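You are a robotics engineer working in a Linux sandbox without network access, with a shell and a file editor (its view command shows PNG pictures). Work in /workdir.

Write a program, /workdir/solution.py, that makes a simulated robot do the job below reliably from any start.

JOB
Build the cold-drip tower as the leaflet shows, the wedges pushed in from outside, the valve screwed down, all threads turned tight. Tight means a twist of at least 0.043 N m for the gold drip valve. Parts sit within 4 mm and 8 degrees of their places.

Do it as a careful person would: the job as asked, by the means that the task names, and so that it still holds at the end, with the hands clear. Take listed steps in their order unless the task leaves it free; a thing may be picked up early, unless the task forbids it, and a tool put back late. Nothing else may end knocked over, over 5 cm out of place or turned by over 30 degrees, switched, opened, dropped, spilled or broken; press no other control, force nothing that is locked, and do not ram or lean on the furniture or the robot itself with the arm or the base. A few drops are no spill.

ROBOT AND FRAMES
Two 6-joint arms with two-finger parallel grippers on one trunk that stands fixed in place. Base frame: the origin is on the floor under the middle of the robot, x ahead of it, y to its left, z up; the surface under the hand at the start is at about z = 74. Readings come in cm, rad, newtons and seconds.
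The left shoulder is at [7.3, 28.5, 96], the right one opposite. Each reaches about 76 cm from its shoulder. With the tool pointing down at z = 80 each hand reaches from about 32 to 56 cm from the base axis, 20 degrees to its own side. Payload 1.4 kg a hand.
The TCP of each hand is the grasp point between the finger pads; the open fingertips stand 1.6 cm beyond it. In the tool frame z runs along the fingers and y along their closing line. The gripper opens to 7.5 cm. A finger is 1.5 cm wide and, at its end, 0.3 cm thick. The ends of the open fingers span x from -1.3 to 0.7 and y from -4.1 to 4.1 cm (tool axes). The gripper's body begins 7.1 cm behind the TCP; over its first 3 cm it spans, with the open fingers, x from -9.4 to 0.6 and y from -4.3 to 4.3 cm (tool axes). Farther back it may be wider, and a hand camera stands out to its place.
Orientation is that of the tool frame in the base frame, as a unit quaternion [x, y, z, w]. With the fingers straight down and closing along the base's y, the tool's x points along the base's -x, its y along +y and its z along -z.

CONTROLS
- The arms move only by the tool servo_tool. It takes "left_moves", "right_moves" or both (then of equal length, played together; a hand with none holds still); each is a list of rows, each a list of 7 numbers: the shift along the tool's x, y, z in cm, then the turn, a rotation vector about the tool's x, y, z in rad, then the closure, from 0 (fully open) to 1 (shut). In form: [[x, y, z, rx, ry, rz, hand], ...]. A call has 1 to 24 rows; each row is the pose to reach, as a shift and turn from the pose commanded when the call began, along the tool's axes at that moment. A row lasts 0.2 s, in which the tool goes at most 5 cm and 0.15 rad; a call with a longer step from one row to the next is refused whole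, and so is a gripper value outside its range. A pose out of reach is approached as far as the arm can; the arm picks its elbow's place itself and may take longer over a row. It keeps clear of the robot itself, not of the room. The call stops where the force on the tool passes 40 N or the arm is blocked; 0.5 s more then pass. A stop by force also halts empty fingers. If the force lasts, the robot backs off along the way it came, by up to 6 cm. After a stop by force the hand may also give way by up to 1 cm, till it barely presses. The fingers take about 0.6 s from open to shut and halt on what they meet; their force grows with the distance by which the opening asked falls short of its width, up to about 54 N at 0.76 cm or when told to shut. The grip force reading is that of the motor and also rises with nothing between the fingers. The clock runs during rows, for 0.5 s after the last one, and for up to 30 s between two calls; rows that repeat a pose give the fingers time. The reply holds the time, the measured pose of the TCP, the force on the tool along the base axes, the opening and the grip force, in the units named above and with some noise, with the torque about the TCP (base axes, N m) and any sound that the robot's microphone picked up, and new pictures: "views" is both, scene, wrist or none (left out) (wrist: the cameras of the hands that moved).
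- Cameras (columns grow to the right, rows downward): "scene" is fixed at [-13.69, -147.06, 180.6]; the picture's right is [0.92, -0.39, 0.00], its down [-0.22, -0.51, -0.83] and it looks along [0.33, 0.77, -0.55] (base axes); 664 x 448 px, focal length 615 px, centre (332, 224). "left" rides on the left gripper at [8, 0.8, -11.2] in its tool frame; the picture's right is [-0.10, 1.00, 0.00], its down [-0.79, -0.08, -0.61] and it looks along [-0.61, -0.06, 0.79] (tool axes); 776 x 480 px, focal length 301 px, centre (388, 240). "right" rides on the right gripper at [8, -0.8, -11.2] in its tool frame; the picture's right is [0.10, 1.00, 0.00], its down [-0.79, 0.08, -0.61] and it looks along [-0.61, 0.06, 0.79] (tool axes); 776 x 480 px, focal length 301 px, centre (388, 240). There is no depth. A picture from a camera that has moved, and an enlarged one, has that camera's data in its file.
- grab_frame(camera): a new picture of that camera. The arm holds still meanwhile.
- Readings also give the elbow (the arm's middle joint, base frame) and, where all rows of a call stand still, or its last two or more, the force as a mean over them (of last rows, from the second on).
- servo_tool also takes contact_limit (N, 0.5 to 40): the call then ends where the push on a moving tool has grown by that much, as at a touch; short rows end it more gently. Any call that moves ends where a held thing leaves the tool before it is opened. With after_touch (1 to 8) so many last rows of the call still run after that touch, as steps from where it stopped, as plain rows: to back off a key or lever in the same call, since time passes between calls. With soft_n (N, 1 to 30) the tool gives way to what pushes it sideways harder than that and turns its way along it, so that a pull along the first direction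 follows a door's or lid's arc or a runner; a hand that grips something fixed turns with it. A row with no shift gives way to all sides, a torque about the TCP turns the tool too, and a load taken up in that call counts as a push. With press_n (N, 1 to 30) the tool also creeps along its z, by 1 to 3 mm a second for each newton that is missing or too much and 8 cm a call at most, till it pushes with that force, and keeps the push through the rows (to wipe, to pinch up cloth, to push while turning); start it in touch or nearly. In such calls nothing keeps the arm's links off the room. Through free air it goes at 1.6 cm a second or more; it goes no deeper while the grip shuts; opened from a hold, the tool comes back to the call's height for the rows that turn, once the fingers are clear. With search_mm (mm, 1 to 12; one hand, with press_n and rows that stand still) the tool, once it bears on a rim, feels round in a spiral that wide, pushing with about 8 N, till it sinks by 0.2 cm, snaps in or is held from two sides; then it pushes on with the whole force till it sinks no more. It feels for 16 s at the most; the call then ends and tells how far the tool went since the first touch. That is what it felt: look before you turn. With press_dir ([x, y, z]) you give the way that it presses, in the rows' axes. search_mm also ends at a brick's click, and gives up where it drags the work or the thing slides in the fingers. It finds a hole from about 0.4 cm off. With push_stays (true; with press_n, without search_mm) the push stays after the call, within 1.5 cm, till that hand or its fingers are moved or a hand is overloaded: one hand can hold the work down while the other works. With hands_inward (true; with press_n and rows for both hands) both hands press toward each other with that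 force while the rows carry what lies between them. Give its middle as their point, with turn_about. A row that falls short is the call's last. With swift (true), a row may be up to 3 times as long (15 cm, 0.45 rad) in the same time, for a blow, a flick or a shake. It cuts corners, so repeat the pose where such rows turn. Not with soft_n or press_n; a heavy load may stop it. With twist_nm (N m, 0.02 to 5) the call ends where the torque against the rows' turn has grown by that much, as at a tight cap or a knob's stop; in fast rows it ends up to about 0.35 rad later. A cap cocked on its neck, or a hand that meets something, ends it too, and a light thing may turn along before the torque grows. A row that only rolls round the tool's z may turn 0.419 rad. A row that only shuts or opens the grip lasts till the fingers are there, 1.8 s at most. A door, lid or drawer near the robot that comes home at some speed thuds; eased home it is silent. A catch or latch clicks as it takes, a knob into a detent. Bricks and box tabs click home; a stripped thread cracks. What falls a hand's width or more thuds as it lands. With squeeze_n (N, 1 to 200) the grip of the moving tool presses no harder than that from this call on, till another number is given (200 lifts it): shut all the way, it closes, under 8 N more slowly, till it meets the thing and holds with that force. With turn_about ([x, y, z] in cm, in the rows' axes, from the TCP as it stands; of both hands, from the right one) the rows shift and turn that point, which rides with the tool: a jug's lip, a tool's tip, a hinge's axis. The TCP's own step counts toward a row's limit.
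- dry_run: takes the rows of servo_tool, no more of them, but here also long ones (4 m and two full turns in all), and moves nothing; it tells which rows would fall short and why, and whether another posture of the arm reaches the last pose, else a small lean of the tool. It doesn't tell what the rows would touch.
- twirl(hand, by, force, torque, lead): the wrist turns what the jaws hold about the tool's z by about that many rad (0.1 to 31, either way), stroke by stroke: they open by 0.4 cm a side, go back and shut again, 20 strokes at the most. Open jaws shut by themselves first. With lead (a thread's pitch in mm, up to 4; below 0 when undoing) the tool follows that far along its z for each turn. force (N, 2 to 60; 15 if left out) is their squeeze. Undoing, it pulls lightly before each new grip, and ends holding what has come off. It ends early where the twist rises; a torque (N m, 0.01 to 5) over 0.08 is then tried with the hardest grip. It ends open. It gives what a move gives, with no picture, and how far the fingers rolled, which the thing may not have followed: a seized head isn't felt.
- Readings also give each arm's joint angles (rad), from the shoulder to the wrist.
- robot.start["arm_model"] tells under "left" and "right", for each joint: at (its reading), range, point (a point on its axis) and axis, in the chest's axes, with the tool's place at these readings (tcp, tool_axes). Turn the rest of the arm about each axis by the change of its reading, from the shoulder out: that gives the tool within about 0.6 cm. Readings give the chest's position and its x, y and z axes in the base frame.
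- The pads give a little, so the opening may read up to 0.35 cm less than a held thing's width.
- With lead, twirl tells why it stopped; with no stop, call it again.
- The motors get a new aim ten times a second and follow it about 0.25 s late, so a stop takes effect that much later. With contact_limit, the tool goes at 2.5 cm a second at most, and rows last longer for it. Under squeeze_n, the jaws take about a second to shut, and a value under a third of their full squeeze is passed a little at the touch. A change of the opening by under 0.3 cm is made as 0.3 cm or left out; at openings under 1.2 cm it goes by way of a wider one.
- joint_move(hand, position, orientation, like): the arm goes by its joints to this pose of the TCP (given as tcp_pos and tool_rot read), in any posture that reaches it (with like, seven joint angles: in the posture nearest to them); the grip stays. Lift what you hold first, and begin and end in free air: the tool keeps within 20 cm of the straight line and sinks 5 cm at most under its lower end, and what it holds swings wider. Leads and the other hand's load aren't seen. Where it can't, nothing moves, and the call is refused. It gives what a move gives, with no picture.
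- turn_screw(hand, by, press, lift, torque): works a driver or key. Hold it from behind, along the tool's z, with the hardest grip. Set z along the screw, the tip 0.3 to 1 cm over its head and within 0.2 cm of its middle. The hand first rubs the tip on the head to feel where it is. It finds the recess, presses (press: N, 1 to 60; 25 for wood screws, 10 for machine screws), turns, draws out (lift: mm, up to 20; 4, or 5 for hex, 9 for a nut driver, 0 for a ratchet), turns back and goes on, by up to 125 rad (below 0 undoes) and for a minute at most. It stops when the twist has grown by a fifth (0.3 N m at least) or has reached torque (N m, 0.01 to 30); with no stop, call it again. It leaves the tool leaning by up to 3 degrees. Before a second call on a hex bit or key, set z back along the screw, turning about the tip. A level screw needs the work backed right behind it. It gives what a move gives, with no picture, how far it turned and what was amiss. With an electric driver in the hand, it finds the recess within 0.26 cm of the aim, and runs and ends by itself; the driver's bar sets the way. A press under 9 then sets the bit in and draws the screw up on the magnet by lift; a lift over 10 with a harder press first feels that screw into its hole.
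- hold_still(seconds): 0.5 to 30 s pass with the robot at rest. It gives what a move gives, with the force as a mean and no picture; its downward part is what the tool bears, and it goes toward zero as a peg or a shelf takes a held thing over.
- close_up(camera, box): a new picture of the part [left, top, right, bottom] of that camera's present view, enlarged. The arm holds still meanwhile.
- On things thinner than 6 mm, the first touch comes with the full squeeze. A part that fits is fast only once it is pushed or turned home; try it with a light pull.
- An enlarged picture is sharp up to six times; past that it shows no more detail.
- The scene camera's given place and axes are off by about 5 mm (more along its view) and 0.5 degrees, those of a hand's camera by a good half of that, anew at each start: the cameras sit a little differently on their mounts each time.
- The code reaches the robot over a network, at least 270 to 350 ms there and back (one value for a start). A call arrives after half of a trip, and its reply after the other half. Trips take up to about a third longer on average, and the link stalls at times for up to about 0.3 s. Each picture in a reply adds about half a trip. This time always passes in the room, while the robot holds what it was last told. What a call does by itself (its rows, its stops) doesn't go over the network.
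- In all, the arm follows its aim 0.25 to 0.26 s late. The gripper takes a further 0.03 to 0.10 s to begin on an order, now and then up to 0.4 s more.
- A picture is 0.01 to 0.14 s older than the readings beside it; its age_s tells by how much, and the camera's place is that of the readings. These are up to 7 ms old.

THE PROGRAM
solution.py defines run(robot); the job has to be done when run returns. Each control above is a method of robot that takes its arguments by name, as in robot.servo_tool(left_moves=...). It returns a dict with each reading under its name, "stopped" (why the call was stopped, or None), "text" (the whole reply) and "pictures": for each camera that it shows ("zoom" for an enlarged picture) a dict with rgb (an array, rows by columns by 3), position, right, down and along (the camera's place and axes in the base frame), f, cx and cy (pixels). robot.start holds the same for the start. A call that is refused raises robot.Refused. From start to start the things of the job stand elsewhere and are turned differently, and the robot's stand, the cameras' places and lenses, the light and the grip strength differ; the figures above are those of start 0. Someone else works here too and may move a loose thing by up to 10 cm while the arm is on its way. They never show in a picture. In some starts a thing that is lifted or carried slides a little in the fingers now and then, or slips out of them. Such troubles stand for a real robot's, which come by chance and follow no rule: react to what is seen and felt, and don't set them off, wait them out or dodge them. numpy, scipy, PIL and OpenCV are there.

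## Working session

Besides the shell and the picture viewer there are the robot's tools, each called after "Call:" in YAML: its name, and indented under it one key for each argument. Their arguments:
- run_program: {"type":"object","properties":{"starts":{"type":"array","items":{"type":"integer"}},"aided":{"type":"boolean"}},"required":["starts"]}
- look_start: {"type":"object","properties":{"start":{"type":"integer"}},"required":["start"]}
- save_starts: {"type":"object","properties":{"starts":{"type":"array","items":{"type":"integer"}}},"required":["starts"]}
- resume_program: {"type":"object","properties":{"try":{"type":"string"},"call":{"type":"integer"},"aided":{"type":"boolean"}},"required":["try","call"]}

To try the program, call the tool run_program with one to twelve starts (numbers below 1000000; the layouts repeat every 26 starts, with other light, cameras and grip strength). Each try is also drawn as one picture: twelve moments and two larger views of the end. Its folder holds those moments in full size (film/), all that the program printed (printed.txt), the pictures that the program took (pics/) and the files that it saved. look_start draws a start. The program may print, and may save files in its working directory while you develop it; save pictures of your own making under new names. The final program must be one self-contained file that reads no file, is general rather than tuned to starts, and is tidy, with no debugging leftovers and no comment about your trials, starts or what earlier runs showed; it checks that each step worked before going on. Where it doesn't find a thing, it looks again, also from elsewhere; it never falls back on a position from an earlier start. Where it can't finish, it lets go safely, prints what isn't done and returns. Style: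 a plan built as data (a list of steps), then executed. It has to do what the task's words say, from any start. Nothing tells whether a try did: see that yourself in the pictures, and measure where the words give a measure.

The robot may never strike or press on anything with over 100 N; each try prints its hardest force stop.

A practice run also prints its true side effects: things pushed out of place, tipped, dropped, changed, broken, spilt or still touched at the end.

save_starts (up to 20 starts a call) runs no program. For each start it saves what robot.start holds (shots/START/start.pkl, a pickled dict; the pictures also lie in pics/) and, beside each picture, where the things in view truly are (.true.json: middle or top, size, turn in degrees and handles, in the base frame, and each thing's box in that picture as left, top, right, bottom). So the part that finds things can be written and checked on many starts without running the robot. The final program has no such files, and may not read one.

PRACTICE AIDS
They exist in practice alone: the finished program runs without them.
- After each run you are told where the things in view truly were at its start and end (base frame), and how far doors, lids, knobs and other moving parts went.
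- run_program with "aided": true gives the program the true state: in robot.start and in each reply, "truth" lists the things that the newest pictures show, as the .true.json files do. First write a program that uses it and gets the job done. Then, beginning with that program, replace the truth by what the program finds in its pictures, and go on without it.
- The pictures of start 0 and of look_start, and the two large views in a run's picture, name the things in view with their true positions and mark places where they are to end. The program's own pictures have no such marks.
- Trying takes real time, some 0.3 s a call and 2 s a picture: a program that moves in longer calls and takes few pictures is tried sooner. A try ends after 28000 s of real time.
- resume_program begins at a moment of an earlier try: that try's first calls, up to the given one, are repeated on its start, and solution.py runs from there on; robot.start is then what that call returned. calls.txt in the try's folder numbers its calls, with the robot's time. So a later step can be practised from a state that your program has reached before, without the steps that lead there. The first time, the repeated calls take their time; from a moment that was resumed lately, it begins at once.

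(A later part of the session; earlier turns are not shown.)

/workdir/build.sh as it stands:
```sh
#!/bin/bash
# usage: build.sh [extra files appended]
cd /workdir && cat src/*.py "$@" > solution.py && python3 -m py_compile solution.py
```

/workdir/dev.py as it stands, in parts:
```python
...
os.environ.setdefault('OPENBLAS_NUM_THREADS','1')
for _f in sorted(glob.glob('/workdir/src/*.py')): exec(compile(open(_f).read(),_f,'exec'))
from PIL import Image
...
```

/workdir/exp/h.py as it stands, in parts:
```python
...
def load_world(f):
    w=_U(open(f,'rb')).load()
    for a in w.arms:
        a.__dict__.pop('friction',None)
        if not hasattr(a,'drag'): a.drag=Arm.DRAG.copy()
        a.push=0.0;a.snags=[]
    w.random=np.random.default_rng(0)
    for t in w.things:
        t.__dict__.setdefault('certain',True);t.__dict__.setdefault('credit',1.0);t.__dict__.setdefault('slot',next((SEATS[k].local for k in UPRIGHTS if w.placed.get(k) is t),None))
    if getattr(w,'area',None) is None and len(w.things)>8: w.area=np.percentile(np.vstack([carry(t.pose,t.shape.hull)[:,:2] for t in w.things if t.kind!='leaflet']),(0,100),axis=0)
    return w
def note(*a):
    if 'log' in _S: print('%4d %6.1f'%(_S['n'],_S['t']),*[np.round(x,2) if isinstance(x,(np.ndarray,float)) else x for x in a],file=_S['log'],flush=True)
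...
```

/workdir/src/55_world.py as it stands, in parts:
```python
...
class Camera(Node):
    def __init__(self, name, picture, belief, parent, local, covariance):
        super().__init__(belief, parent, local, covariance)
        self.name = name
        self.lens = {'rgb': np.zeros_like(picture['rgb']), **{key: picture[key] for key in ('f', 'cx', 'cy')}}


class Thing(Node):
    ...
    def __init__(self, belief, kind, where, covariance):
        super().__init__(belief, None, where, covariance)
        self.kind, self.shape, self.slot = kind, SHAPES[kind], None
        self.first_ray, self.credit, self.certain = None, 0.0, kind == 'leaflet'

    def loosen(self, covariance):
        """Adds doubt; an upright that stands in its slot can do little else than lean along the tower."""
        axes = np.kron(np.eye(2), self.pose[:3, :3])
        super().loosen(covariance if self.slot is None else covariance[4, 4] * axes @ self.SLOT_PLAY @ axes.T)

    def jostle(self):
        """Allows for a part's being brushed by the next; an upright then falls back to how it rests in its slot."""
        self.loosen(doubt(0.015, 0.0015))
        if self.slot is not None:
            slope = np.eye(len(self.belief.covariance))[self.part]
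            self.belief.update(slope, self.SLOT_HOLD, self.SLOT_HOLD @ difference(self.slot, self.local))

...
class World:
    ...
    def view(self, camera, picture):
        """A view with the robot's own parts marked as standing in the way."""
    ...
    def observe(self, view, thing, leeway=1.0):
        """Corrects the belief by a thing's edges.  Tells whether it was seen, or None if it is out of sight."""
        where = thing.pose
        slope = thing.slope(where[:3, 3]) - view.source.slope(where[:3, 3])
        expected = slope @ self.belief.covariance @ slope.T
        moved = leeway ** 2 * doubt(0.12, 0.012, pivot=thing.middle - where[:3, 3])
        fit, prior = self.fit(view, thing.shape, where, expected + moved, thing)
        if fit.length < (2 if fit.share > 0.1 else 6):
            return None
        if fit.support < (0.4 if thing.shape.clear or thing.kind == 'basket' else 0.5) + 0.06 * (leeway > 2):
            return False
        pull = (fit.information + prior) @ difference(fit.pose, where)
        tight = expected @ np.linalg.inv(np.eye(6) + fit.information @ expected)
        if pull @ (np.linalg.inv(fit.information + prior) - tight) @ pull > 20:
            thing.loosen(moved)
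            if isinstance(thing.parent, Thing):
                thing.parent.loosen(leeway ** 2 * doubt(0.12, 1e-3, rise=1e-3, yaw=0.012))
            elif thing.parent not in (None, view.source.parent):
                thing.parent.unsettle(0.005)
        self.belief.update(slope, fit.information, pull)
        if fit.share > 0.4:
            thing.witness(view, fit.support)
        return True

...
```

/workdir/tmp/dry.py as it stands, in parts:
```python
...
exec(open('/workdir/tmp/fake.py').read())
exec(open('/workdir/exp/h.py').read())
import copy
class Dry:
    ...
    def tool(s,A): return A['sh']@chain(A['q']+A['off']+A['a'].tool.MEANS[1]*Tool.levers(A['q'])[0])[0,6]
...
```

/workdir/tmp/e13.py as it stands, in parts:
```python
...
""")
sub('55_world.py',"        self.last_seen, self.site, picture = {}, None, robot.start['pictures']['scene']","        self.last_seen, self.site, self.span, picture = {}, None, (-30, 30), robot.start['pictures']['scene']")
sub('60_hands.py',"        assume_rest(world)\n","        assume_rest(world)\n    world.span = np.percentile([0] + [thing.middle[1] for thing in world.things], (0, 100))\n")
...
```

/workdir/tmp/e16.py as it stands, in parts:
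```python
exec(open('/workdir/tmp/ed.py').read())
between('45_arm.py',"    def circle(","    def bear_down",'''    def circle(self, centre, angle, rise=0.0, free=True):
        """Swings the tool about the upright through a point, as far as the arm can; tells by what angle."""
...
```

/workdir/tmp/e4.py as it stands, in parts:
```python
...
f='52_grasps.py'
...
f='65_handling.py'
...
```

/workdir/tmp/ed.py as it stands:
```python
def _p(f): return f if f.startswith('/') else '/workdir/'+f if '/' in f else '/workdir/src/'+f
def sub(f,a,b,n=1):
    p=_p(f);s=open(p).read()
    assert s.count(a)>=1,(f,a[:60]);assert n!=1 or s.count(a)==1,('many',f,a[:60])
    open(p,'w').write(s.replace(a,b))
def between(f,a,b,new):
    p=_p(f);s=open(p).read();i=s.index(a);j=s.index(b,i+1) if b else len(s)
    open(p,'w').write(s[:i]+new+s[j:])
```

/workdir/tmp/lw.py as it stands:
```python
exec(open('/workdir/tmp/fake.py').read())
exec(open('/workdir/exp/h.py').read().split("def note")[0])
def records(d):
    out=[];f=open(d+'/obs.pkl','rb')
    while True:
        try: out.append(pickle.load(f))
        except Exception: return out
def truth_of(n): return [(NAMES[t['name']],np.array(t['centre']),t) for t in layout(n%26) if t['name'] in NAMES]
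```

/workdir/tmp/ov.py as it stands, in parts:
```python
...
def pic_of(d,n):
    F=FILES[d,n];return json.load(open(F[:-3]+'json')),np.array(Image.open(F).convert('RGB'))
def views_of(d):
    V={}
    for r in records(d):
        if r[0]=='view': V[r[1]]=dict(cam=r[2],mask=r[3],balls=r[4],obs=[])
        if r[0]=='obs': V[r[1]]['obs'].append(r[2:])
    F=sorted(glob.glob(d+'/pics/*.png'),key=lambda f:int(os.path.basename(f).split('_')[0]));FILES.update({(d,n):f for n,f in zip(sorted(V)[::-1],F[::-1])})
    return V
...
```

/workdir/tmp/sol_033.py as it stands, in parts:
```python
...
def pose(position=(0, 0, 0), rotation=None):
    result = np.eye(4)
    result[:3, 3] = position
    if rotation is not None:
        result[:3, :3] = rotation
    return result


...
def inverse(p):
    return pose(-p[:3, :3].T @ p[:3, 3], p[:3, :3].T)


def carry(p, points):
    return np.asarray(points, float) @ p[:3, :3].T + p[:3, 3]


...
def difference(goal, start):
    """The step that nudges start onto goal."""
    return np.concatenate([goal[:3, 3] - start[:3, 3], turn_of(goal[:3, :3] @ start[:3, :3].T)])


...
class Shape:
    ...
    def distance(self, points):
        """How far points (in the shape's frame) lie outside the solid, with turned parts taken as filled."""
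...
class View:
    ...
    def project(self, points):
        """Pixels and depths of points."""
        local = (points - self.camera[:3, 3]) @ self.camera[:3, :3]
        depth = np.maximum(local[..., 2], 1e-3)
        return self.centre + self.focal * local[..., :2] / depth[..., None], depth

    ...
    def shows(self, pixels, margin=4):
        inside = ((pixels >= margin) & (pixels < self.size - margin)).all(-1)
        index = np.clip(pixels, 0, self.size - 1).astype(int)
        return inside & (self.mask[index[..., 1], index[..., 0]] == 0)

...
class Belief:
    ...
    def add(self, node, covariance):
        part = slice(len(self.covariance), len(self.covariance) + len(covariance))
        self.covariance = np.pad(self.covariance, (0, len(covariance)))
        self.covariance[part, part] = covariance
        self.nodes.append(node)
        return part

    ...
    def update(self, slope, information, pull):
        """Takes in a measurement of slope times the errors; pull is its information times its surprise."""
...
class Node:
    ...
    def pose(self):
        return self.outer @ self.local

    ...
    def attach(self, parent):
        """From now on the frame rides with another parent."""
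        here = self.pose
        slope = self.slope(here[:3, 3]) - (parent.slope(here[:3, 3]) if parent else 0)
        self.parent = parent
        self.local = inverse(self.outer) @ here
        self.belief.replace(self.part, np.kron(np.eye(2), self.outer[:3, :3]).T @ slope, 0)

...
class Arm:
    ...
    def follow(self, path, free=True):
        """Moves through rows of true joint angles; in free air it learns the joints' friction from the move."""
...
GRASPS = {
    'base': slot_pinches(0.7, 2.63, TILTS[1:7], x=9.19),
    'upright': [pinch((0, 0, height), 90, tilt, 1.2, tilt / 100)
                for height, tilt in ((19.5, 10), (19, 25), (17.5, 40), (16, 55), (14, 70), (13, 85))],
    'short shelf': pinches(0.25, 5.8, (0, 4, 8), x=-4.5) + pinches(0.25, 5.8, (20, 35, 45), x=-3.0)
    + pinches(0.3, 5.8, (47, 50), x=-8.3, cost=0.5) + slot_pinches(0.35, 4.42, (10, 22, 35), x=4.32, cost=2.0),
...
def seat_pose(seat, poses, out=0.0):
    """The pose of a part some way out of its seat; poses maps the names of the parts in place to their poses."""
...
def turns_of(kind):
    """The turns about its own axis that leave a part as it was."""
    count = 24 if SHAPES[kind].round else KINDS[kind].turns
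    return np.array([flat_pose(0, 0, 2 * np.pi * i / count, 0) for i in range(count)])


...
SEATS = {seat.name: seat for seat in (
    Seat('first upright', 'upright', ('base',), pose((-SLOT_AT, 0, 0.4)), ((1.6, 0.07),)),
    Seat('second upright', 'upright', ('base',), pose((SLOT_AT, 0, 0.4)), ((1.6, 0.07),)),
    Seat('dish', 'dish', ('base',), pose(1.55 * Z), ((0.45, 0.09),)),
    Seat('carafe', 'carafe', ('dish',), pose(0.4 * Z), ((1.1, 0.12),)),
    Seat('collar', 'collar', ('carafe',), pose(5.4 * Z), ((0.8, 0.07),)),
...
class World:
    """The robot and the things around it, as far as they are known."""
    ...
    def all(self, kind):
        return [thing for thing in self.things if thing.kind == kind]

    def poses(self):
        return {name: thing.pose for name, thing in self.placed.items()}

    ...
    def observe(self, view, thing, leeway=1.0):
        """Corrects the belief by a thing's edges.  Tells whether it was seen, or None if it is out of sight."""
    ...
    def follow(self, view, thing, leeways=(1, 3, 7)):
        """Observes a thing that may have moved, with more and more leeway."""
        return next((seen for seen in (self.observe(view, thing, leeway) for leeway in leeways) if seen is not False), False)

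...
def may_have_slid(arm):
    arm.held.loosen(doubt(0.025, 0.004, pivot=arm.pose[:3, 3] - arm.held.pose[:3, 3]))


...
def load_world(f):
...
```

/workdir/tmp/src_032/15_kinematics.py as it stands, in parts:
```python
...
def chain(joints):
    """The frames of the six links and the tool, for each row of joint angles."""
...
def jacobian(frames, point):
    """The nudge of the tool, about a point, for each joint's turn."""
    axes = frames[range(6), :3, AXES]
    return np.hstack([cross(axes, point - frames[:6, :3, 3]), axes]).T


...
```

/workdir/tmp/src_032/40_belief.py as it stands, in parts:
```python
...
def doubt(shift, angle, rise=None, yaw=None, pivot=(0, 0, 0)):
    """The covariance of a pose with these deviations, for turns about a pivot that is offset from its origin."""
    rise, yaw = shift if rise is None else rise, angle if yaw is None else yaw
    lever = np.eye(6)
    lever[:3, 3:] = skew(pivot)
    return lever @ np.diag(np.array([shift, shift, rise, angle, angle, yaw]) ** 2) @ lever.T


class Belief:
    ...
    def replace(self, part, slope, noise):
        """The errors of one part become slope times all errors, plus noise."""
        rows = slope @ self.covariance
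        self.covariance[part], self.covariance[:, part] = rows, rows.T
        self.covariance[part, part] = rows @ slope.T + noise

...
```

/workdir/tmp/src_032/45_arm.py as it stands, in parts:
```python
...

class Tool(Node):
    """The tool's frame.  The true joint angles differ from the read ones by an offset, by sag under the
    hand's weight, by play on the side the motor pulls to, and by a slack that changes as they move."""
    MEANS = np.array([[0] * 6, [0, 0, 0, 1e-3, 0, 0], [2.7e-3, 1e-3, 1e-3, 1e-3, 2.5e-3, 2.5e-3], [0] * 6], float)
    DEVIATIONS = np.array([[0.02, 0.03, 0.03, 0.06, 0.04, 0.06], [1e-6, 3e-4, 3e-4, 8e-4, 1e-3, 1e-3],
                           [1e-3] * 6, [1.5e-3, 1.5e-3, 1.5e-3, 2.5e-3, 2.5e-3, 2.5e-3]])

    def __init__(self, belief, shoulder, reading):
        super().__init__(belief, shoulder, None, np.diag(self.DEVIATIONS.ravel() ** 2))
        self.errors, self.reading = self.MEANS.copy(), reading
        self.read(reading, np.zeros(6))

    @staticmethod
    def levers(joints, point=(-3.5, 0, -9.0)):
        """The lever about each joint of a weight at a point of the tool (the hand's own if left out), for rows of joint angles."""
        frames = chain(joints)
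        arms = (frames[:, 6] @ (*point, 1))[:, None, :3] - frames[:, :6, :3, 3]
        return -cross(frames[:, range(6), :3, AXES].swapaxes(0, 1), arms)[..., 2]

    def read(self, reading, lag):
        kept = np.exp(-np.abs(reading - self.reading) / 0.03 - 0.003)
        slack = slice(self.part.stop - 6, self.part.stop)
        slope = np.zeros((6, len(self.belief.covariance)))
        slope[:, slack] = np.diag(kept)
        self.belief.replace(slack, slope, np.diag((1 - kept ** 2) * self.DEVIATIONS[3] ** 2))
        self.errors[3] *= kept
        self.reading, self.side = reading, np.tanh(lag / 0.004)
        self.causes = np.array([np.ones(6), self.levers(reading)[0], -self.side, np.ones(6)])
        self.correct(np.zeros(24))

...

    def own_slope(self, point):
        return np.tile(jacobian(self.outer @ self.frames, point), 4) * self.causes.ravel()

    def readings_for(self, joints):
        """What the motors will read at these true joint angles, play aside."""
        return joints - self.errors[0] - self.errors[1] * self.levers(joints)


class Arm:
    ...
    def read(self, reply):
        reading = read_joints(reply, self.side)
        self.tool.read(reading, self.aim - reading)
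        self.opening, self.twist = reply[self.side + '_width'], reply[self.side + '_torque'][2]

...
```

```bash
cd /workdir && grep -n "unsettle\|errors\[" src/*.py | cut -c1-160; cp -r src tmp/src_a; python3 - <<'E'
exec(open('/workdir/tmp/ed.py').read())
sub('55_world.py','''            thing.loosen(moved)
            if isinstance(thing.parent, Thing):
                thing.parent.loosen(leeway ** 2 * doubt(0.12, 1e-3, rise=1e-3, yaw=0.012))
            elif thing.parent not in (None, view.source.parent):
                thing.parent.unsettle(0.005)
''','''            seen_from_aside = isinstance(thing.parent, Tool) and thing.parent is not view.source.parent
            thing.loosen(moved / (9 if seen_from_aside else 1))
            if seen_from_aside:
                thing.parent.unsettle(0.004 * leeway)
            elif isinstance(thing.parent, Thing):
                thing.parent.loosen(leeway ** 2 * doubt(0.12, 1e-3, rise=1e-3, yaw=0.012))
''')
between('45_arm.py','class Tool(Node):','    def __init__(self, belief, shoulder','''class Tool(Node):
    """The tool's frame.  The true joint angles differ from the read ones by an offset, by sag under the hand's weight,
    by play on the side the motor pulls to, and by a slack and a drift that fade over small and over large moves."""
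    MEANS = np.array([[0] * 6, [0, 0, 0, 1e-3, 0, 0], [2.7e-3, 1e-3, 1e-3, 1e-3, 2.5e-3, 2.5e-3], [0] * 6, [0] * 6], float)
    DEVIATIONS = np.array([[0.02, 0.03, 0.03, 0.06, 0.04, 0.06], [1e-6, 3e-4, 3e-4, 8e-4, 1e-3, 1e-3], [1e-3] * 6,
                           [1.5e-3, 1.5e-3, 1.5e-3, 2.5e-3, 2.5e-3, 2.5e-3], [1.5e-3] * 6])

''')
between('45_arm.py','        kept = np.exp(-np.abs(reading - self.reading) / 0.03','    def own_slope','''        moves = np.abs(reading - self.reading)
        kept = np.exp([-moves / 0.03 - 0.003, np.full(6, -moves.sum() / 1.5)])
        fading = slice(self.part.stop - 12, self.part.stop)
        slope = np.eye(len(self.belief.covariance))[fading] * kept.reshape(12, 1)
        self.belief.replace(fading, slope, np.diag(((1 - kept ** 2) * self.DEVIATIONS[3:] ** 2).ravel()))
        self.errors[3:] *= kept
        self.reading, self.side = reading, np.tanh(lag / 0.004)
        self.causes = np.array([np.ones(6), self.levers(reading)[0], -self.side, np.ones(6), np.ones(6)])
        self.correct(np.zeros(30))

    def unsettle(self, angle):
        """Allows for more drift in the joints than usual."""
        drift = slice(self.part.stop - 6, self.part.stop)
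        self.belief.covariance[drift, drift] += angle ** 2 * np.eye(6)

    def correct(self, step):
        self.errors += step.reshape(5, 6)
        self.joints = self.reading + (self.errors * self.causes).sum(0)
        self.frames = chain(self.joints)[0]
        self.local = self.frames[6]

''')
sub('45_arm.py',"np.tile(jacobian(self.outer @ self.frames, point), 4)","np.tile(jacobian(self.outer @ self.frames, point), 5)")
sub('45_arm.py',"return joints - self.errors[0] - self.errors[1] * self.levers(joints)","return joints - self.errors[0] - self.errors[1] * self.levers(joints) - self.errors[4]")
sub('exp/h.py',"""        a.push=0.0;a.snags=[]
""","""        a.push=0.0;a.snags=[]
        t=a.tool
        if len(t.errors)<len(Tool.MEANS):
            k=t.part.stop;C=np.insert(np.insert(w.belief.covariance,[k]*6,0,0),[k]*6,0,1);C[k:k+6,k:k+6]=np.diag(Tool.DEVIATIONS[4]**2);w.belief.covariance=C
            for n in w.belief.nodes: n.part=slice(n.part.start+6*(n.part.start>=k),n.part.stop+6*(n.part.stop>=k))
            t.errors=np.vstack([t.errors,np.zeros(6)]);t.causes=np.vstack([t.causes,np.ones(6)])
""")
E
sed -n 133,292p src/45_arm.py
```

```text
src/45_arm.py:70:        self.errors[3] *= kept
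src/45_arm.py:75:    def unsettle(self, angle):
src/45_arm.py:91:        return joints - self.errors[0] - self.errors[1] * self.levers(joints)
src/45_arm.py:210:            pull = tool.errors[2] * (way - tool.side) + np.where(way > 0, friction[1], friction[0])
src/45_arm.py:214:            stuck = (tool.reading - before) * way < 0.001 + tool.errors[2] * (1 - way * tool.side)
src/55_world.py:165:                thing.parent.unsettle(0.005)
src/65_handling.py:36:        arm.tool.unsettle(0.015)
        return self.tool.reading + np.clip(self.aim - self.tool.reading, *(0.65 * band + 0.35 * band.mean(0)))

    def read(self, reply):
        reading = read_joints(reply, self.side)
        self.tool.read(reading, self.aim - reading)
        self.opening, self.twist = reply[self.side + '_width'], reply[self.side + '_torque'][2]

    def read_picture(self, picture):
        """The camera's place in a picture tells the present readings."""
        reading = joints_for(inverse(self.nominal_shoulder) @ camera_pose(picture) @ inverse(self.nominal_mount))
        self.tool.read(reading, self.aim - reading)

    def solve(self, tools):
        """True joint angles for tool poses in the room."""
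        return joints_for(inverse(self.tool.outer) @ tools)

    def margin(self, joints):
        """How far rows of joint angles stay from the joints' limits and from a stretched elbow."""
        readings = self.tool.readings_for(np.nan_to_num(joints).reshape(-1, 6)).reshape(joints.shape)
        margin = np.minimum(np.minimum(readings - LOWEST, HIGHEST - readings).min(-1), (joints[..., 2] + 1.1) / 2)
        return np.nan_to_num(margin, nan=-1.0)

    def balls(self, joints, opening=None, load=None):
        """Centres, for each row of joint angles, and radii of balls that cover the load, the hand and the links."""
        frames = self.tool.outer @ chain(joints)
        hand = np.vstack([both_fingers(FINGER_BALLS, self.opening if opening is None else opening), PALM_BALLS])
        if load is not None:
            hand = np.vstack([np.pad(load, ((0, 0), (0, 1))), hand])
        groups = {6: hand, **LINK_BALLS}
        centres = [group[:, :3] @ frames[:, i, :3, :3].swapaxes(1, 2) + frames[:, i, None, :3, 3] for i, group in groups.items()]
        return np.hstack(centres), np.concatenate([group[:, 3] for group in groups.values()])

    def resync(self):
        """Makes the commanded pose the read one."""
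        self.aim = self.tool.reading
        here = self.nominal_shoulder @ chain(self.aim)[0, 6]
        try:
            self.world.call('joint_move', hand=self.side, position=here[:3, 3].tolist(),
                            orientation=Rotation.from_matrix(here[:3, :3]).as_quat().tolist())
        except self.world.robot.Refused:
            pass

    def send(self, aims, **options):
        """Commands rows of motor angles."""
        aims = np.vstack([self.aim, np.clip(aims, LOWEST + 0.004, HIGHEST - 0.004)])
        counts = np.ceil(row_lengths(aims, 4.8, 0.145) + 1e-9).astype(int)
        aims = np.vstack([np.linspace(a, b, n + 1)[1:] for a, b, n in zip(aims, aims[1:], counts)])
        for batch in np.array_split(aims, int(np.ceil(len(aims) / self.MOST_ROWS))):
            moves = inverse(chain(self.aim)[0, 6]) @ chain(batch)[:, 6]
            rows = [[*move[:3, 3].tolist(), *turn_of(move[:3, :3]).tolist(), self.closure] for move in moves]
            self.aim = batch[-1]
            reply = self.world.call('servo_tool', **{self.side + '_moves': rows}, **options)
            lag = self.aim - self.tool.reading
            strain = np.abs(lag - np.clip(lag, *self.friction(self.tool.reading))).max()
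            if reply['stopped'] or strain > 0.055:
                self.resync()
            if reply['stopped'] or strain > 0.18:
                raise Trouble(f"the {self.side} arm was stopped: {reply['stopped'] or 'it was held back'}")
            if self.has_lost_hold():
                raise Trouble(f'the {self.held.kind} has left the fingers')

    def has_lost_hold(self):
        return self.held is not None and self.opening < self.hold.width * 0.7 - 0.2

    def follow(self, path, free=True):
        """Moves through rows of true joint angles; in free air it learns the joints' friction from the move."""
        if np.isnan(path).any():
            raise Trouble(f'the {self.side} arm cannot reach there')
        tool, before = self.tool, self.tool.reading
        readings = tool.readings_for(np.vstack([tool.joints, path]))
        readings = readings[1:] - readings[0] + before
        aims, turning_point, way, resting = [], before, np.zeros(6), self.resting_aim()
        for row, (reading, ahead) in enumerate(zip([before, *readings], [readings[min(3, len(path) - 1)], *readings])):
            moved = ahead - turning_point
            going = (np.abs(moved) > 0.001) | (moved * way > 0)
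            way, turning_point = np.where(going, np.sign(moved), way), np.where(going, reading, turning_point)
            friction = self.friction(reading)
            pull = tool.errors[2] * (way - tool.side) + np.where(way > 0, friction[1], friction[0])
            aims.append(np.where(way == 0, resting, reading + pull + (friction.mean(0) - pull) * max(0.45 - 0.15 * row, 0)))
        self.send(aims + aims[-1:] * 2)
        if free:
            stuck = (tool.reading - before) * way < 0.001 + tool.errors[2] * (1 - way * tool.side)
            surprise = np.clip(self.aim - tool.reading + stuck * way * 0.003 - friction, -0.012, 0.012)
            self.drag = np.clip(self.drag + 0.3 * surprise * [way < 0, way > 0], self.DRAG - 0.012, self.DRAG + 0.012)

    def swing_to(self, joints):
        """Moves along a straight line in joint space, easing in and out."""
        length = row_lengths(np.linspace(self.joints, joints, 9), 3.6, 0.11).max() * 8
        for goal in np.linspace(self.joints, joints, int(length / 17) + 2)[1:]:
            self.follow(self.joints + eased(length / (int(length / 17) + 1)) * (goal - self.joints), free=False)

    def line(self, start, goal, shares):
        """Joint angles at these shares of the straight way between two tool poses."""
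        step = difference(goal, start)
        return self.solve(np.array([nudged(start, step * share) for share in np.ravel(shares)]))

    def glide(self, goal, speed=4.0, free=True):
        """Moves the tool along a straight line, in pieces of which each makes up for the error of the last."""
        start, step = self.pose, difference(goal, self.pose)
        length = max(np.linalg.norm(step[:3]), 25 * np.linalg.norm(step[3:]))
        if self.margin(self.line(start, goal, np.linspace(0.1, 1, 10))).min() < -0.12:
            raise Trouble(f'the {self.side} arm cannot reach there')
        pieces = int(length / 7) + 1
        for share in np.arange(1, pieces + 1) / pieces:
            self.follow(self.line(self.pose, nudged(start, step * share), eased(length / pieces / speed / self.ROW_TIME)), free)

    def circle(self, centre, angle, rise=0.0, free=True):
        """Swings the tool about the upright through a point, as far as the arm can; tells by what angle."""
        start, shares = self.pose, eased(abs(angle) / 0.125).ravel()
        path = self.solve(np.array([shifted(about(centre, Z * angle * share) @ start, rise * min(4 * share, 1) * Z) for share in shares]))
        count = max(np.cumprod(self.margin(path) > 0.01).sum(), 1)
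        self.follow(path[:count], free)
        return angle * shares[count - 1]

    def bear_down(self, force):
        """From now on the hand pushes down with this force on what it grips."""
        self.push = force
        self.send(np.linspace(self.aim, self.resting_aim(), 5)[1:])

    def jog(self, step, free=True):
        """Turns the joints by small angles."""
        count = 4 + int(np.abs(step).max() / 0.015)
        self.follow(self.joints + np.arange(1, count + 1)[:, None] / count * step, free)

    def trim(self, error, point, weights, free=True):
        """Makes a small nudge about a point with those joints whose scatter harms it least, as the weights judge an error."""
        slope, error = weights @ jacobian(self.tool.outer @ self.tool.frames, point), weights @ error
        room = self.tool.reading - np.array([LOWEST, HIGHEST]) + (self.friction(self.tool.reading) - [[0.004], [-0.004]])
        slopes = slope * SUBSETS[:, None]
        steps = np.linalg.solve(slopes.swapaxes(1, 2) @ slopes + 50 * np.eye(6), slopes.swapaxes(1, 2) @ error[:, None])[..., 0]
        steps = np.clip(np.sign(steps) * np.maximum(np.abs(steps), 0.0025) * SUBSETS, np.minimum(-room[0], 0), np.maximum(-room[1], 0))
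        costs = ((steps @ slope.T - error) ** 2).sum(1) + (slopes ** 2).sum((1, 2)) * self.SCATTER ** 2
        self.jog(steps[costs.argmin()], free)

    def grip(self, opening, squeeze=None):
        """Sets the fingers' opening; with a squeeze, they shut until they hold with that force."""
        self.closure = 1.0 if squeeze else float(np.clip(1 - opening / FULL_OPENING, 0, 1))
        self.send([self.resting_aim()] * (7 if squeeze else 4), **({'squeeze_n': squeeze} if squeeze else {}))


SUBSETS = np.array(list(itertools.product((0, 1), repeat=6)))[1:]


def row_lengths(joints, shift, angle):
    """The steps between rows of joint angles, as multiples of an allowed shift or turn of the tool."""
    tools = chain(joints)[:, 6]
    shifts = np.linalg.norm(np.diff(tools[:, :3, 3], axis=0), axis=1)
    cosines = ((tools[1:, :3, :3] * tools[:-1, :3, :3]).sum((1, 2)) - 1) / 2
    return np.maximum(shifts / shift, np.arccos(np.clip(cosines, -1, 1)) / angle)


def eased(rows):
    """Shares of a way that takes about that many rows at full speed, as a column."""
    count = int(np.ceil(rows)) + 2
    speeds = np.minimum(np.minimum(np.arange(1, count + 1), np.arange(count, 0, -1)), 3)
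    return (np.cumsum(speeds) / speeds.sum())[:, None]
```

```bash
cd /workdir && sed -i "s#glob.glob('/workdir/src/\*.py')#glob.glob(os.environ.get('SRC','/workdir/src')+'/*.py')#" dev.py && mkdir -p tmp/src_033 && python3 -c "
s=open('/workdir/tmp/sol_033.py').read().split('# ---- development harness')[0];open('/workdir/tmp/src_033/a.py','w').write(s)" && cat > tmp/rw.py <<'E'
"""rw.py RUN [last call]: passive replay of a whole run after the survey; prints how well the belief predicted the fits, per step"""
exec(open('/workdir/tmp/ov.py').read().split("if __name__")[0])
np.set_printoptions(suppress=True,linewidth=200)
d=glob.glob('/workdir/runs/*'+sys.argv[1])[0];views_of(d);W=sorted(glob.glob(d+'/w_*'));marks={int(os.path.basename(f)[2:6]):os.path.basename(f).split('_')[2] for f in W}
f0=[f for f in W if 'set-the-base' in f][0];n0=int(os.path.basename(f0)[2:6]);n1=int(sys.argv[2]) if len(sys.argv)>2 else 9999
w=load_world(f0);cams={'left':w.left.camera,'right':w.right.camera,'scene':w.scene};held=None;done=set();S=[];A=[];pending=None;seat=None
_f=World.fit
def _fit(w,*a,**k):
    r=_f(w,*a,**k);w.last=r[0];return r
World.fit=_fit
def line(S):
    S=np.array(S);return 'n %3d sup %.3f low %2d false %2d innov mean %.2f p90 %.2f'%(len(S),S[:,0].mean(),(S[:,0]<.7).sum(),S[:,1].sum(),S[:,2].mean(),np.percentile(S[:,2],90))
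for r in records(d):
    if r[1]<=n0 or r[0]=='truth': continue
    if r[1]>n1: break
    if r[0]=='call':
        for a,aim in zip(w.arms,r[5]): a.aim=aim;a.read(r[4])
        if r[1] in marks and S:
            if pending:
                t,s=pending;pending=None;g=seat_pose(s,w.poses());t.local=t.local@min(turns_of(t.kind),key=lambda T:np.linalg.norm(difference(g,t.pose@T)[3:]));e=difference(g,t.pose)
                if len(s.on)==1 and not s.short:
                    F=np.linalg.inv(doubt(0.08,0.01,rise=0.02,yaw=1.0 if t.shape.round else 0.02));p=t.pose[:3,3];w.belief.update(t.slope(p)-w.placed[s.on[0]].slope(p),F,F@e)
                    if t.kind=='upright': t.slot=s.local
                w.placed[s.name]=t
            else: e=np.zeros(6)
            print('%-16s'%marks[r[1]][:16],line(S),(e[:3]*10).round(1),flush=True);A+=S;S=[]
        if r[3].get('squeeze_n') and not held:
            L=[t for t in w.things if t not in w.placed.values() and t.kind in GRASPS]
            if L:
                arm,part=min(itertools.product(w.arms,L),key=lambda o:o[1].shape.distance(carry(inverse(o[1].pose),o[0].pose[None,:3,3])).min())
                if part.shape.distance(carry(inverse(part.pose),arm.pose[None,:3,3])).min()<3:
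                    part.attach(arm.tool);part.loosen(doubt(0.15,0.02,pivot=arm.pose[:3,3]-part.pose[:3,3]));arm.held=held=part;w0=arm.opening;seat=next(s for s in SEATS.values() if s.kind==part.kind and s.name not in w.placed)
        elif held and arm.opening>w0+0.5:
            on=np.linalg.norm((seat_pose(seat,w.poses())-part.pose)[:3,3])<2.5;arm.held=held=None;part.attach(w.placed['base'] if on else None);part.loosen(doubt(0.12,0.02));pending=(part,seat) if on else None
    if r[0]=='view':
        p,im=pic_of(d,r[1]);view=w.view(cams[r[2]],{**p,'rgb':im});view.n=r[1];wide=p['f']<320
        if held and r[2]==arm.side:
            may_have_slid(arm)
            for s in seat.on: w.placed[s].jostle() if hasattr(Thing,'jostle') else w.placed[s].loosen(doubt(0.015,0.0015))
    if r[0]=='obs':
        C=w.all(r[2])
        if not C: continue
        t=min(C,key=lambda t:np.linalg.norm(t.middle-carry(r[5],t.shape.middle)))
        if (r[1],id(t)) in done:
            if wide and (r[1],'again') not in done: w.left.tool.unsettle(0.015) if view.source is w.left.camera else w.right.tool.unsettle(0.015);done={(r[1],'again')}
            else: continue
        done.add((r[1],id(t)));b=t.pose;ok=w.observe(view,t);f=w.last
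        if ok is not None:
            P=carry(b,t.shape.points[::5]);px=view.project(P)[0];m=view.shows(px);dpx=np.linalg.norm(view.project(carry(f.pose,t.shape.points[::5]))[0]-px,axis=1)*view.project(P)[1]/view.focal*10
            S.append((f.support,not ok,dpx[m].mean() if m.any() else 0))
        if ok is False and not wide: w.follow(view,t,(3,) if t in w.placed.values() else (3,7))
print('ALL',line(A+S))
E
(SRC=/workdir/tmp/src_033 timeout 570 python3 tmp/rw.py 033_start8 1000 > tmp/o1.txt 2>&1 & timeout 570 python3 tmp/rw.py 033_start8 1000 > tmp/o2.txt 2>&1; wait); cat tmp/o1.txt tmp/o2.txt
```

```text
first-upright    n  39 sup 0.885 low  4 false  0 innov mean 0.71 p90 1.43 [0.4 1.  0.3]
second-upright   n  43 sup 0.899 low  4 false  0 innov mean 0.48 p90 1.41 [-0.3  0.1 -0.8]
dish             n  54 sup 0.880 low  1 false  0 innov mean 0.81 p90 1.56 [ 1.8 -0.3  0.1]
carafe           n  51 sup 0.836 low  5 false  1 innov mean 0.62 p90 1.12 [ 0.5  1.4 -0.1]
collar           n  55 sup 0.872 low  7 false  0 innov mean 0.58 p90 1.20 [-0.4  0.4  1.4]
short-shelf      n 275 sup 0.816 low 50 false 11 innov mean 0.89 p90 1.80 [ 0.1 -0.3 -2.3]
brewing-glass    n  65 sup 0.721 low 21 false  6 innov mean 0.98 p90 1.92 [ 0.   0.5 -0.4]
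basket           n  60 sup 0.691 low 37 false  3 innov mean 1.36 p90 3.16 [-2.7  1.1 -0.3]
spreader         n  48 sup 0.777 low 16 false  0 innov mean 0.78 p90 1.63 [-0.1  0.5  0.1]
ALL n 853 sup 0.819 low 174 false 28 innov mean 0.84 p90 1.84
first-upright    n  39 sup 0.885 low  4 false  0 innov mean 0.74 p90 1.68 [-0.4  0.  -0.1]
second-upright   n  43 sup 0.898 low  4 false  0 innov mean 0.47 p90 1.22 [-0.2  0.1 -0.8]
dish             n  54 sup 0.886 low  1 false  0 innov mean 0.73 p90 1.56 [ 1.8 -0.1  0.1]
carafe           n  51 sup 0.863 low  2 false  0 innov mean 0.63 p90 1.59 [0.5 1.5 0. ]
collar           n  55 sup 0.880 low  6 false  0 innov mean 0.61 p90 1.32 [ 0.5 -0.1  0.7]
short-shelf      n 274 sup 0.832 low 43 false  2 innov mean 0.83 p90 1.74 [-0.4 -0.4 -3.1]
brewing-glass    n  65 sup 0.721 low 22 false  5 innov mean 0.88 p90 2.07 [ 2.2  0.8 -0.8]
basket           n  62 sup 0.656 low 43 false  8 innov mean 1.14 p90 2.93 [-3.6 -0.9 -0.3]
spreader         n  48 sup 0.785 low 17 false  0 innov mean 0.80 p90 1.74 [-0.1  0.4  0.1]
ALL n 854 sup 0.837 low 146 false 15 innov mean 0.76 p90 1.79
```

```bash
cd /workdir && for d in runs/03[123]_*; do awk -v d=$d '/STEP/{s=$4" "$5} /check/{c[s]=$0} END{for(k in c) if(k=="short shelf"||k=="long shelf") print d,k,substr(c[k],15,50)}' $d/log.txt; done; (timeout 570 python3 tmp/rw.py 033_start12 > tmp/o2.txt 2>&1 &  SRC=/workdir/tmp/src_033 timeout 570 python3 tmp/rw.py 033_start12 > tmp/o1.txt 2>&1; wait); paste <(cut -c1-100 tmp/o1.txt) <(cut -c24-100 tmp/o2.txt)
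```

```text
runs/031_start2 long shelf check [ 0.1  0.2  1.6  1.2 -1.2  6.6] l:lon98 l:up
runs/031_start2 short shelf check [ 0.5 -0.1 -0.7 -3.8 11.  -2.7] l:sho97 l:up
runs/031_start4 long shelf check [ 0.3  0.4  0.5  0.7 -0.7  2.2] r:lon94 r:up
runs/031_start4 short shelf check [-0.1  0.1 -0.3 -0.2 -2.8 -1. ] :sho87 r:upr
runs/031_start5 long shelf check [-0.2  0.1  1.1  0.7 -0.8 -3. ] r:lon82 r:up
runs/031_start5 short shelf check [ 0.2 -0.2 -0.3 -0.7 -2.7  0.8] l:sho94 l:up
runs/031_start6 long shelf check [-0.  -0.4  1.1 -0.5  1.1  4.7] :lon79 r:upr
runs/031_start6 short shelf check [ 0.2  0.6 -0.6  4.7 -0.9 -0.9] r:sho81 r:up
runs/031_start7 long shelf check [ 0.3  0.1  0.9 -0.1 -1.  -0.3] r:lon96 r:up
runs/031_start7 short shelf check [-0.4  0.2 -1.3 -5.1 -0.3 -4.4] l:sho93 l:up
runs/032_start10 long shelf check [ -0.3   0.3   0.8  -5.7 -32.7   1.8] l:lon9
runs/032_start10 short shelf check [ -0.3  -0.1  -1.5 -12.8 -31.6  -1.7] l:sho9
runs/032_start13 long shelf check [ 0.4  0.1  1.  -1.  -1.7  5.3] l:lon91 l:up
runs/032_start13 short shelf check [ 0.1 -0.3 -0.5  1.4 -2.2 -0.8] l:sho95 l:up
runs/032_start15 long shelf check [-0.3  0.2  0.9 -0.5 -3.5 -1.2] r:lon85 r:up
runs/032_start15 short shelf check [ 0.6  0.2 -1.1 -9.  -1.4 -1.8] l:sho81 l:up
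runs/032_start3 long shelf check [ 0.6 -0.2  1.1 -7.2 -3.1  0.8] l:lon92 l:up
runs/032_start3 short shelf check [ 0.3  0.2 -0.6  0.5 -1.9  2.7] l:sho98 l:up
runs/032_start7 long shelf check [ 0.3  1.2  1.4  2.4 -4.5  4.1] l:lon97 l:up
runs/032_start7 short shelf check [-0.3  0.2  1.1  0.3 -2.5  2.1] :sho96 l:upr
runs/032_start9 long shelf check [ 0.3  0.   1.   0.6 -1.8 -0.4] r:lon77 r:up
runs/032_start9 short shelf check [ 0.   0.  -0.1  1.6 -1.4 -5.1]  r:sho- r:up
runs/033_start12 long shelf check [ 0.3 -0.4  1.   1.8 -4.  -3.9] r:lon83 r:up
runs/033_start12 short shelf check [-0.1 -0.4 -0.5 -1.6 -0.8 -0.7] r:sho93 r:up
runs/033_start17 long shelf check [ 0.3 -0.6  1.3 -0.   1.3 -0.1] :lon96 r:upr
runs/033_start17 short shelf check [ 0.   0.  -0.7  8.5 -0.7  1.2] r:sho96 r:up
runs/033_start3 short shelf check [   1.6   -0.2   22.6 -143.8   30.2    6.1] 
runs/033_start8 short shelf check [ 0.1 -0.3 -2.4  1.7  8.2  3.2] r:sho95 r:up
first-upright    n  58 sup 0.861 low  6 false  1 innov mean 0.78 p90 2.16 [-0.7  1.3 -1.1]	sup 0.837 low  6 false  1 innov mean 0.79 p90 1.94 [-0.7  1.2 -0.9]
second-upright   n  44 sup 0.927 low  1 false  1 innov mean 0.63 p90 1.92 [ 0.   1.  -0.5]	sup 0.925 low  1 false  1 innov mean 0.60 p90 1.92 [ 0.   0.9 -0.5]
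dish             n  57 sup 0.877 low  5 false  1 innov mean 0.55 p90 1.27 [ 0.7 -0.   0. ]	sup 0.887 low  4 false  0 innov mean 0.51 p90 1.16 [ 0.7 -0.1  0.1]
carafe           n  50 sup 0.860 low  6 false  0 innov mean 0.57 p90 1.19 [-0.2  1.   0. ]	sup 0.878 low  3 false  0 innov mean 0.51 p90 1.07 [-0.2  1.   0. ]
collar           n  56 sup 0.807 low 13 false  0 innov mean 0.52 p90 1.34 [-0.3  0.2  0.5]	sup 0.808 low 12 false  0 innov mean 0.50 p90 1.09 [-0.3  0.2  0.5]
short-shelf      n 129 sup 0.829 low 14 false  0 innov mean 0.54 p90 1.10 [ 0.  -0.6  0.1]	sup 0.848 low  6 false  1 innov mean 0.55 p90 1.25 [ 0.1 -0.6 -0.3]
brewing-glass    n  55 sup 0.803 low 11 false  1 innov mean 0.45 p90 0.94 [ 0.5 -0.  -1.2]	sup 0.790 low 13 false  1 innov mean 0.50 p90 1.08 [ 0.1  0.2 -1.6]
basket           n  52 sup 0.729 low 27 false  0 innov mean 0.45 p90 1.05 [-0.5 -0.9  0.2]	sup 0.729 low 27 false  0 innov mean 0.44 p90 0.98 [-0.4 -0.8  0. ]
spreader         n  41 sup 0.821 low  9 false  0 innov mean 0.67 p90 1.34 [ 0.5 -0.5 -0.3]	sup 0.821 low  9 false  0 innov mean 0.64 p90 1.26 [ 0.5 -0.5 -0.3]
long-shelf       n  75 sup 0.879 low  4 false  0 innov mean 0.50 p90 1.30 [ 0.2 -0.5  1.1]	sup 0.877 low  4 false  0 innov mean 0.45 p90 1.30 [ 0.2 -0.4  1. ]
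first-wedge      n  75 sup 0.848 low  8 false  0 innov mean 0.39 p90 0.74 [-4.7  8.6  0.9]	sup 0.845 low 10 false  0 innov mean 0.39 p90 0.75 [-4.6  8.6  0.9]
press-the-first- n  16 sup 0.846 low  1 false  1 innov mean 0.61 p90 1.01 [0. 0. 0.]	sup 0.844 low  1 false  1 innov mean 0.55 p90 0.89 [0. 0. 0.]
second-wedge     n  85 sup 0.863 low  5 false  1 innov mean 0.54 p90 1.45 [ 2.6 -5.4  0.9]	sup 0.861 low  5 false  2 innov mean 0.62 p90 1.33 [ 2.9 -5.1  0.7]
press-the-second n  15 sup 0.815 low  3 false  2 innov mean 0.42 p90 0.76 [0. 0. 0.]	sup 0.815 low  3 false  2 innov mean 0.60 p90 1.10 [0. 0. 0.]
blue-glass       n  49 sup 0.742 low 21 false  0 innov mean 0.60 p90 1.35 [-1.   0.4 -1.2]	sup 0.741 low 22 false  0 innov mean 0.60 p90 1.35 [-1.4  0.2 -1.1]
lid              n  44 sup 0.775 low 13 false  0 innov mean 0.57 p90 1.49 [-0.4  0.2  0.4]	sup 0.776 low 13 false  0 innov mean 0.57 p90 1.58 [-0.4  0.2  0.4]
valve            n  71 sup 0.906 low  2 false  0 innov mean 0.47 p90 1.09 [-0.   0.3 -2.5]	sup 0.906 low  1 false  0 innov mean 0.47 p90 1.09 [-0.   0.3 -2.5]
screw-the-valve- n  92 sup 0.840 low  1 false  1 innov mean 0.52 p90 1.07 [0. 0. 0.]	sup 0.838 low  1 false  1 innov mean 0.55 p90 1.15 [0. 0. 0.]
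see-to-the-first n   8 sup 0.858 low  1 false  0 innov mean 0.65 p90 1.35 [0. 0. 0.]	sup 0.864 low  1 false  0 innov mean 0.73 p90 1.61 [0. 0. 0.]
see-to-the-secon n  27 sup 0.891 low  1 false  0 innov mean 0.53 p90 1.35 [0. 0. 0.]	sup 0.873 low  1 false  0 innov mean 0.55 p90 1.32 [0. 0. 0.]
ALL n 1099 sup 0.840 low 152 false  9 innov mean 0.54 p90 1.21	w 143 false 10 innov mean 0.54 p90 1.26
```

```bash
cd /workdir && rm -rf runs/032_start{3,8,9,10,11}/pics runs/033_start{9,10,11,14,16,19}/pics runs/031_start{3,7}/pics; df -h . | tail -1; timeout 400 python3 tmp/dry.py 8 2>&1 | tail -3; tail -3 tmp/dry8.txt; echo "ONLY=range(7)" > exp/e34.py; cat exp/e34.py exp/h.py > tmp/x.py; ./build.sh tmp/x.py
```

```text
/dev/vda        252G  6.8G   75G   9% /
  File "<string>", line 28, in load_world
  File "<string>", line 28, in <genexpr>
AttributeError: 'World' object has no attribute 'placed'
1033 1757.0 SNAP see to the first wedge cpu 85
1033 1757.0 STEP see to the second wedge
1038 1767.2 SNAP see to the second wedge cpu 86
```

```bash
cd /workdir && sed -i 's/if w.placed.get(k) is t/if getattr(w,"placed",{}).get(k) is t/' exp/h.py; timeout 400 python3 tmp/dry.py 8 2>&1 | tail -5; tail -2 tmp/dry8.txt; grep -c TROUBLE tmp/dry8.txt; cat exp/e34.py exp/h.py > tmp/x.py; ./build.sh tmp/x.py
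```

```text
short shelf: the fingers missed the short shelf
8: robot 1808s pics 597 cpu 79s []
1106 1793.6 STEP see to the second wedge
1112 1806.7 SNAP see to the second wedge cpu 79
1
```

Call:
run_program:
  starts: [11]

```text
start 11: the program ran to its end; ended at 682 s after 445 calls; force stops 0; side effects: none; picture: runs/034_start11/film.png
truly, at the start (base frame, cm): walnut tower base middle [61.3, -2.2, 75.0], turned -88.0 degrees; walnut upright middle [57.6, 31.3, 86.3], turned -82.0 degrees; bamboo wedge middle [30.7, -7.1, 74.9], turned 131.0 degrees; walnut upright middle [58.8, 22.4, 86.3], turned -82.0 degrees; bamboo wedge middle [54.5, -33.7, 74.9], turned -75.0 degrees; short walnut shelf middle [34.1, 18.6, 75.6], turned -115.0 degrees; long walnut shelf middle [47.6, 20.0, 75.8], turned -90.0 degrees; gold drip dish middle [43.3, -27.7, 74.7], turned -107.0 degrees; small glass carafe middle [60.9, -52.8, 77.1], turned -131.0 degrees; white carafe collar middle [39.0, -52.6, 74.9], turned 70.0 degrees; short brewing glass middle [56.5, -25.8, 76.6], turned -138.0 degrees; steel tea basket middle [48.6, -12.1, 76.3], turned -150.0 degrees; white drip spreader middle [48.2, -44.3, 75.0], turned 13.0 degrees; tall blue water glass middle [67.3, -42.7, 77.7], turned 46.0 degrees; round walnut lid middle [80.0, -28.3, 74.8], turned -97.0 degrees; gold drip valve middle [29.7, -41.3, 74.8], turned -148.0 degrees
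truly, at the end (base frame, cm): walnut tower base middle [37.0, -5.8, 75.0], turned -120.0 degrees; walnut upright middle [33.4, -12.0, 86.3], turned -120.0 degrees; bamboo wedge middle [34.0, -47.8, 74.9], turned 30.0 degrees; walnut upright middle [40.5, 0.4, 86.3], turned -120.0 degrees; bamboo wedge middle [54.5, -33.7, 74.9], turned -75.0 degrees; short walnut shelf middle [34.1, 18.6, 75.6], turned -115.0 degrees; long walnut shelf middle [47.6, 20.0, 75.8], turned -90.0 degrees; gold drip dish middle [36.9, -5.8, 76.2], turned -46.0 degrees; small glass carafe middle [60.9, -52.8, 77.1], turned -131.0 degrees; white carafe collar middle [39.0, -52.6, 74.9], turned 70.0 degrees; short brewing glass middle [56.5, -25.8, 76.6], turned -138.0 degrees; steel tea basket middle [48.6, -12.1, 76.3], turned -150.0 degrees; white drip spreader middle [48.2, -44.3, 75.0], turned 13.0 degrees; tall blue water glass middle [67.3, -42.7, 77.7], turned 46.0 degrees; round walnut lid middle [74.8, -28.2, 74.8], turned -103.0 degrees; gold drip valve middle [29.7, -41.3, 74.8], turned -148.0 degrees
draw in what is out of reach: the lid is not where it was
draw in what is out of reach: the lid is not where it was
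draw in what is out of reach: the lid is not where it was
```

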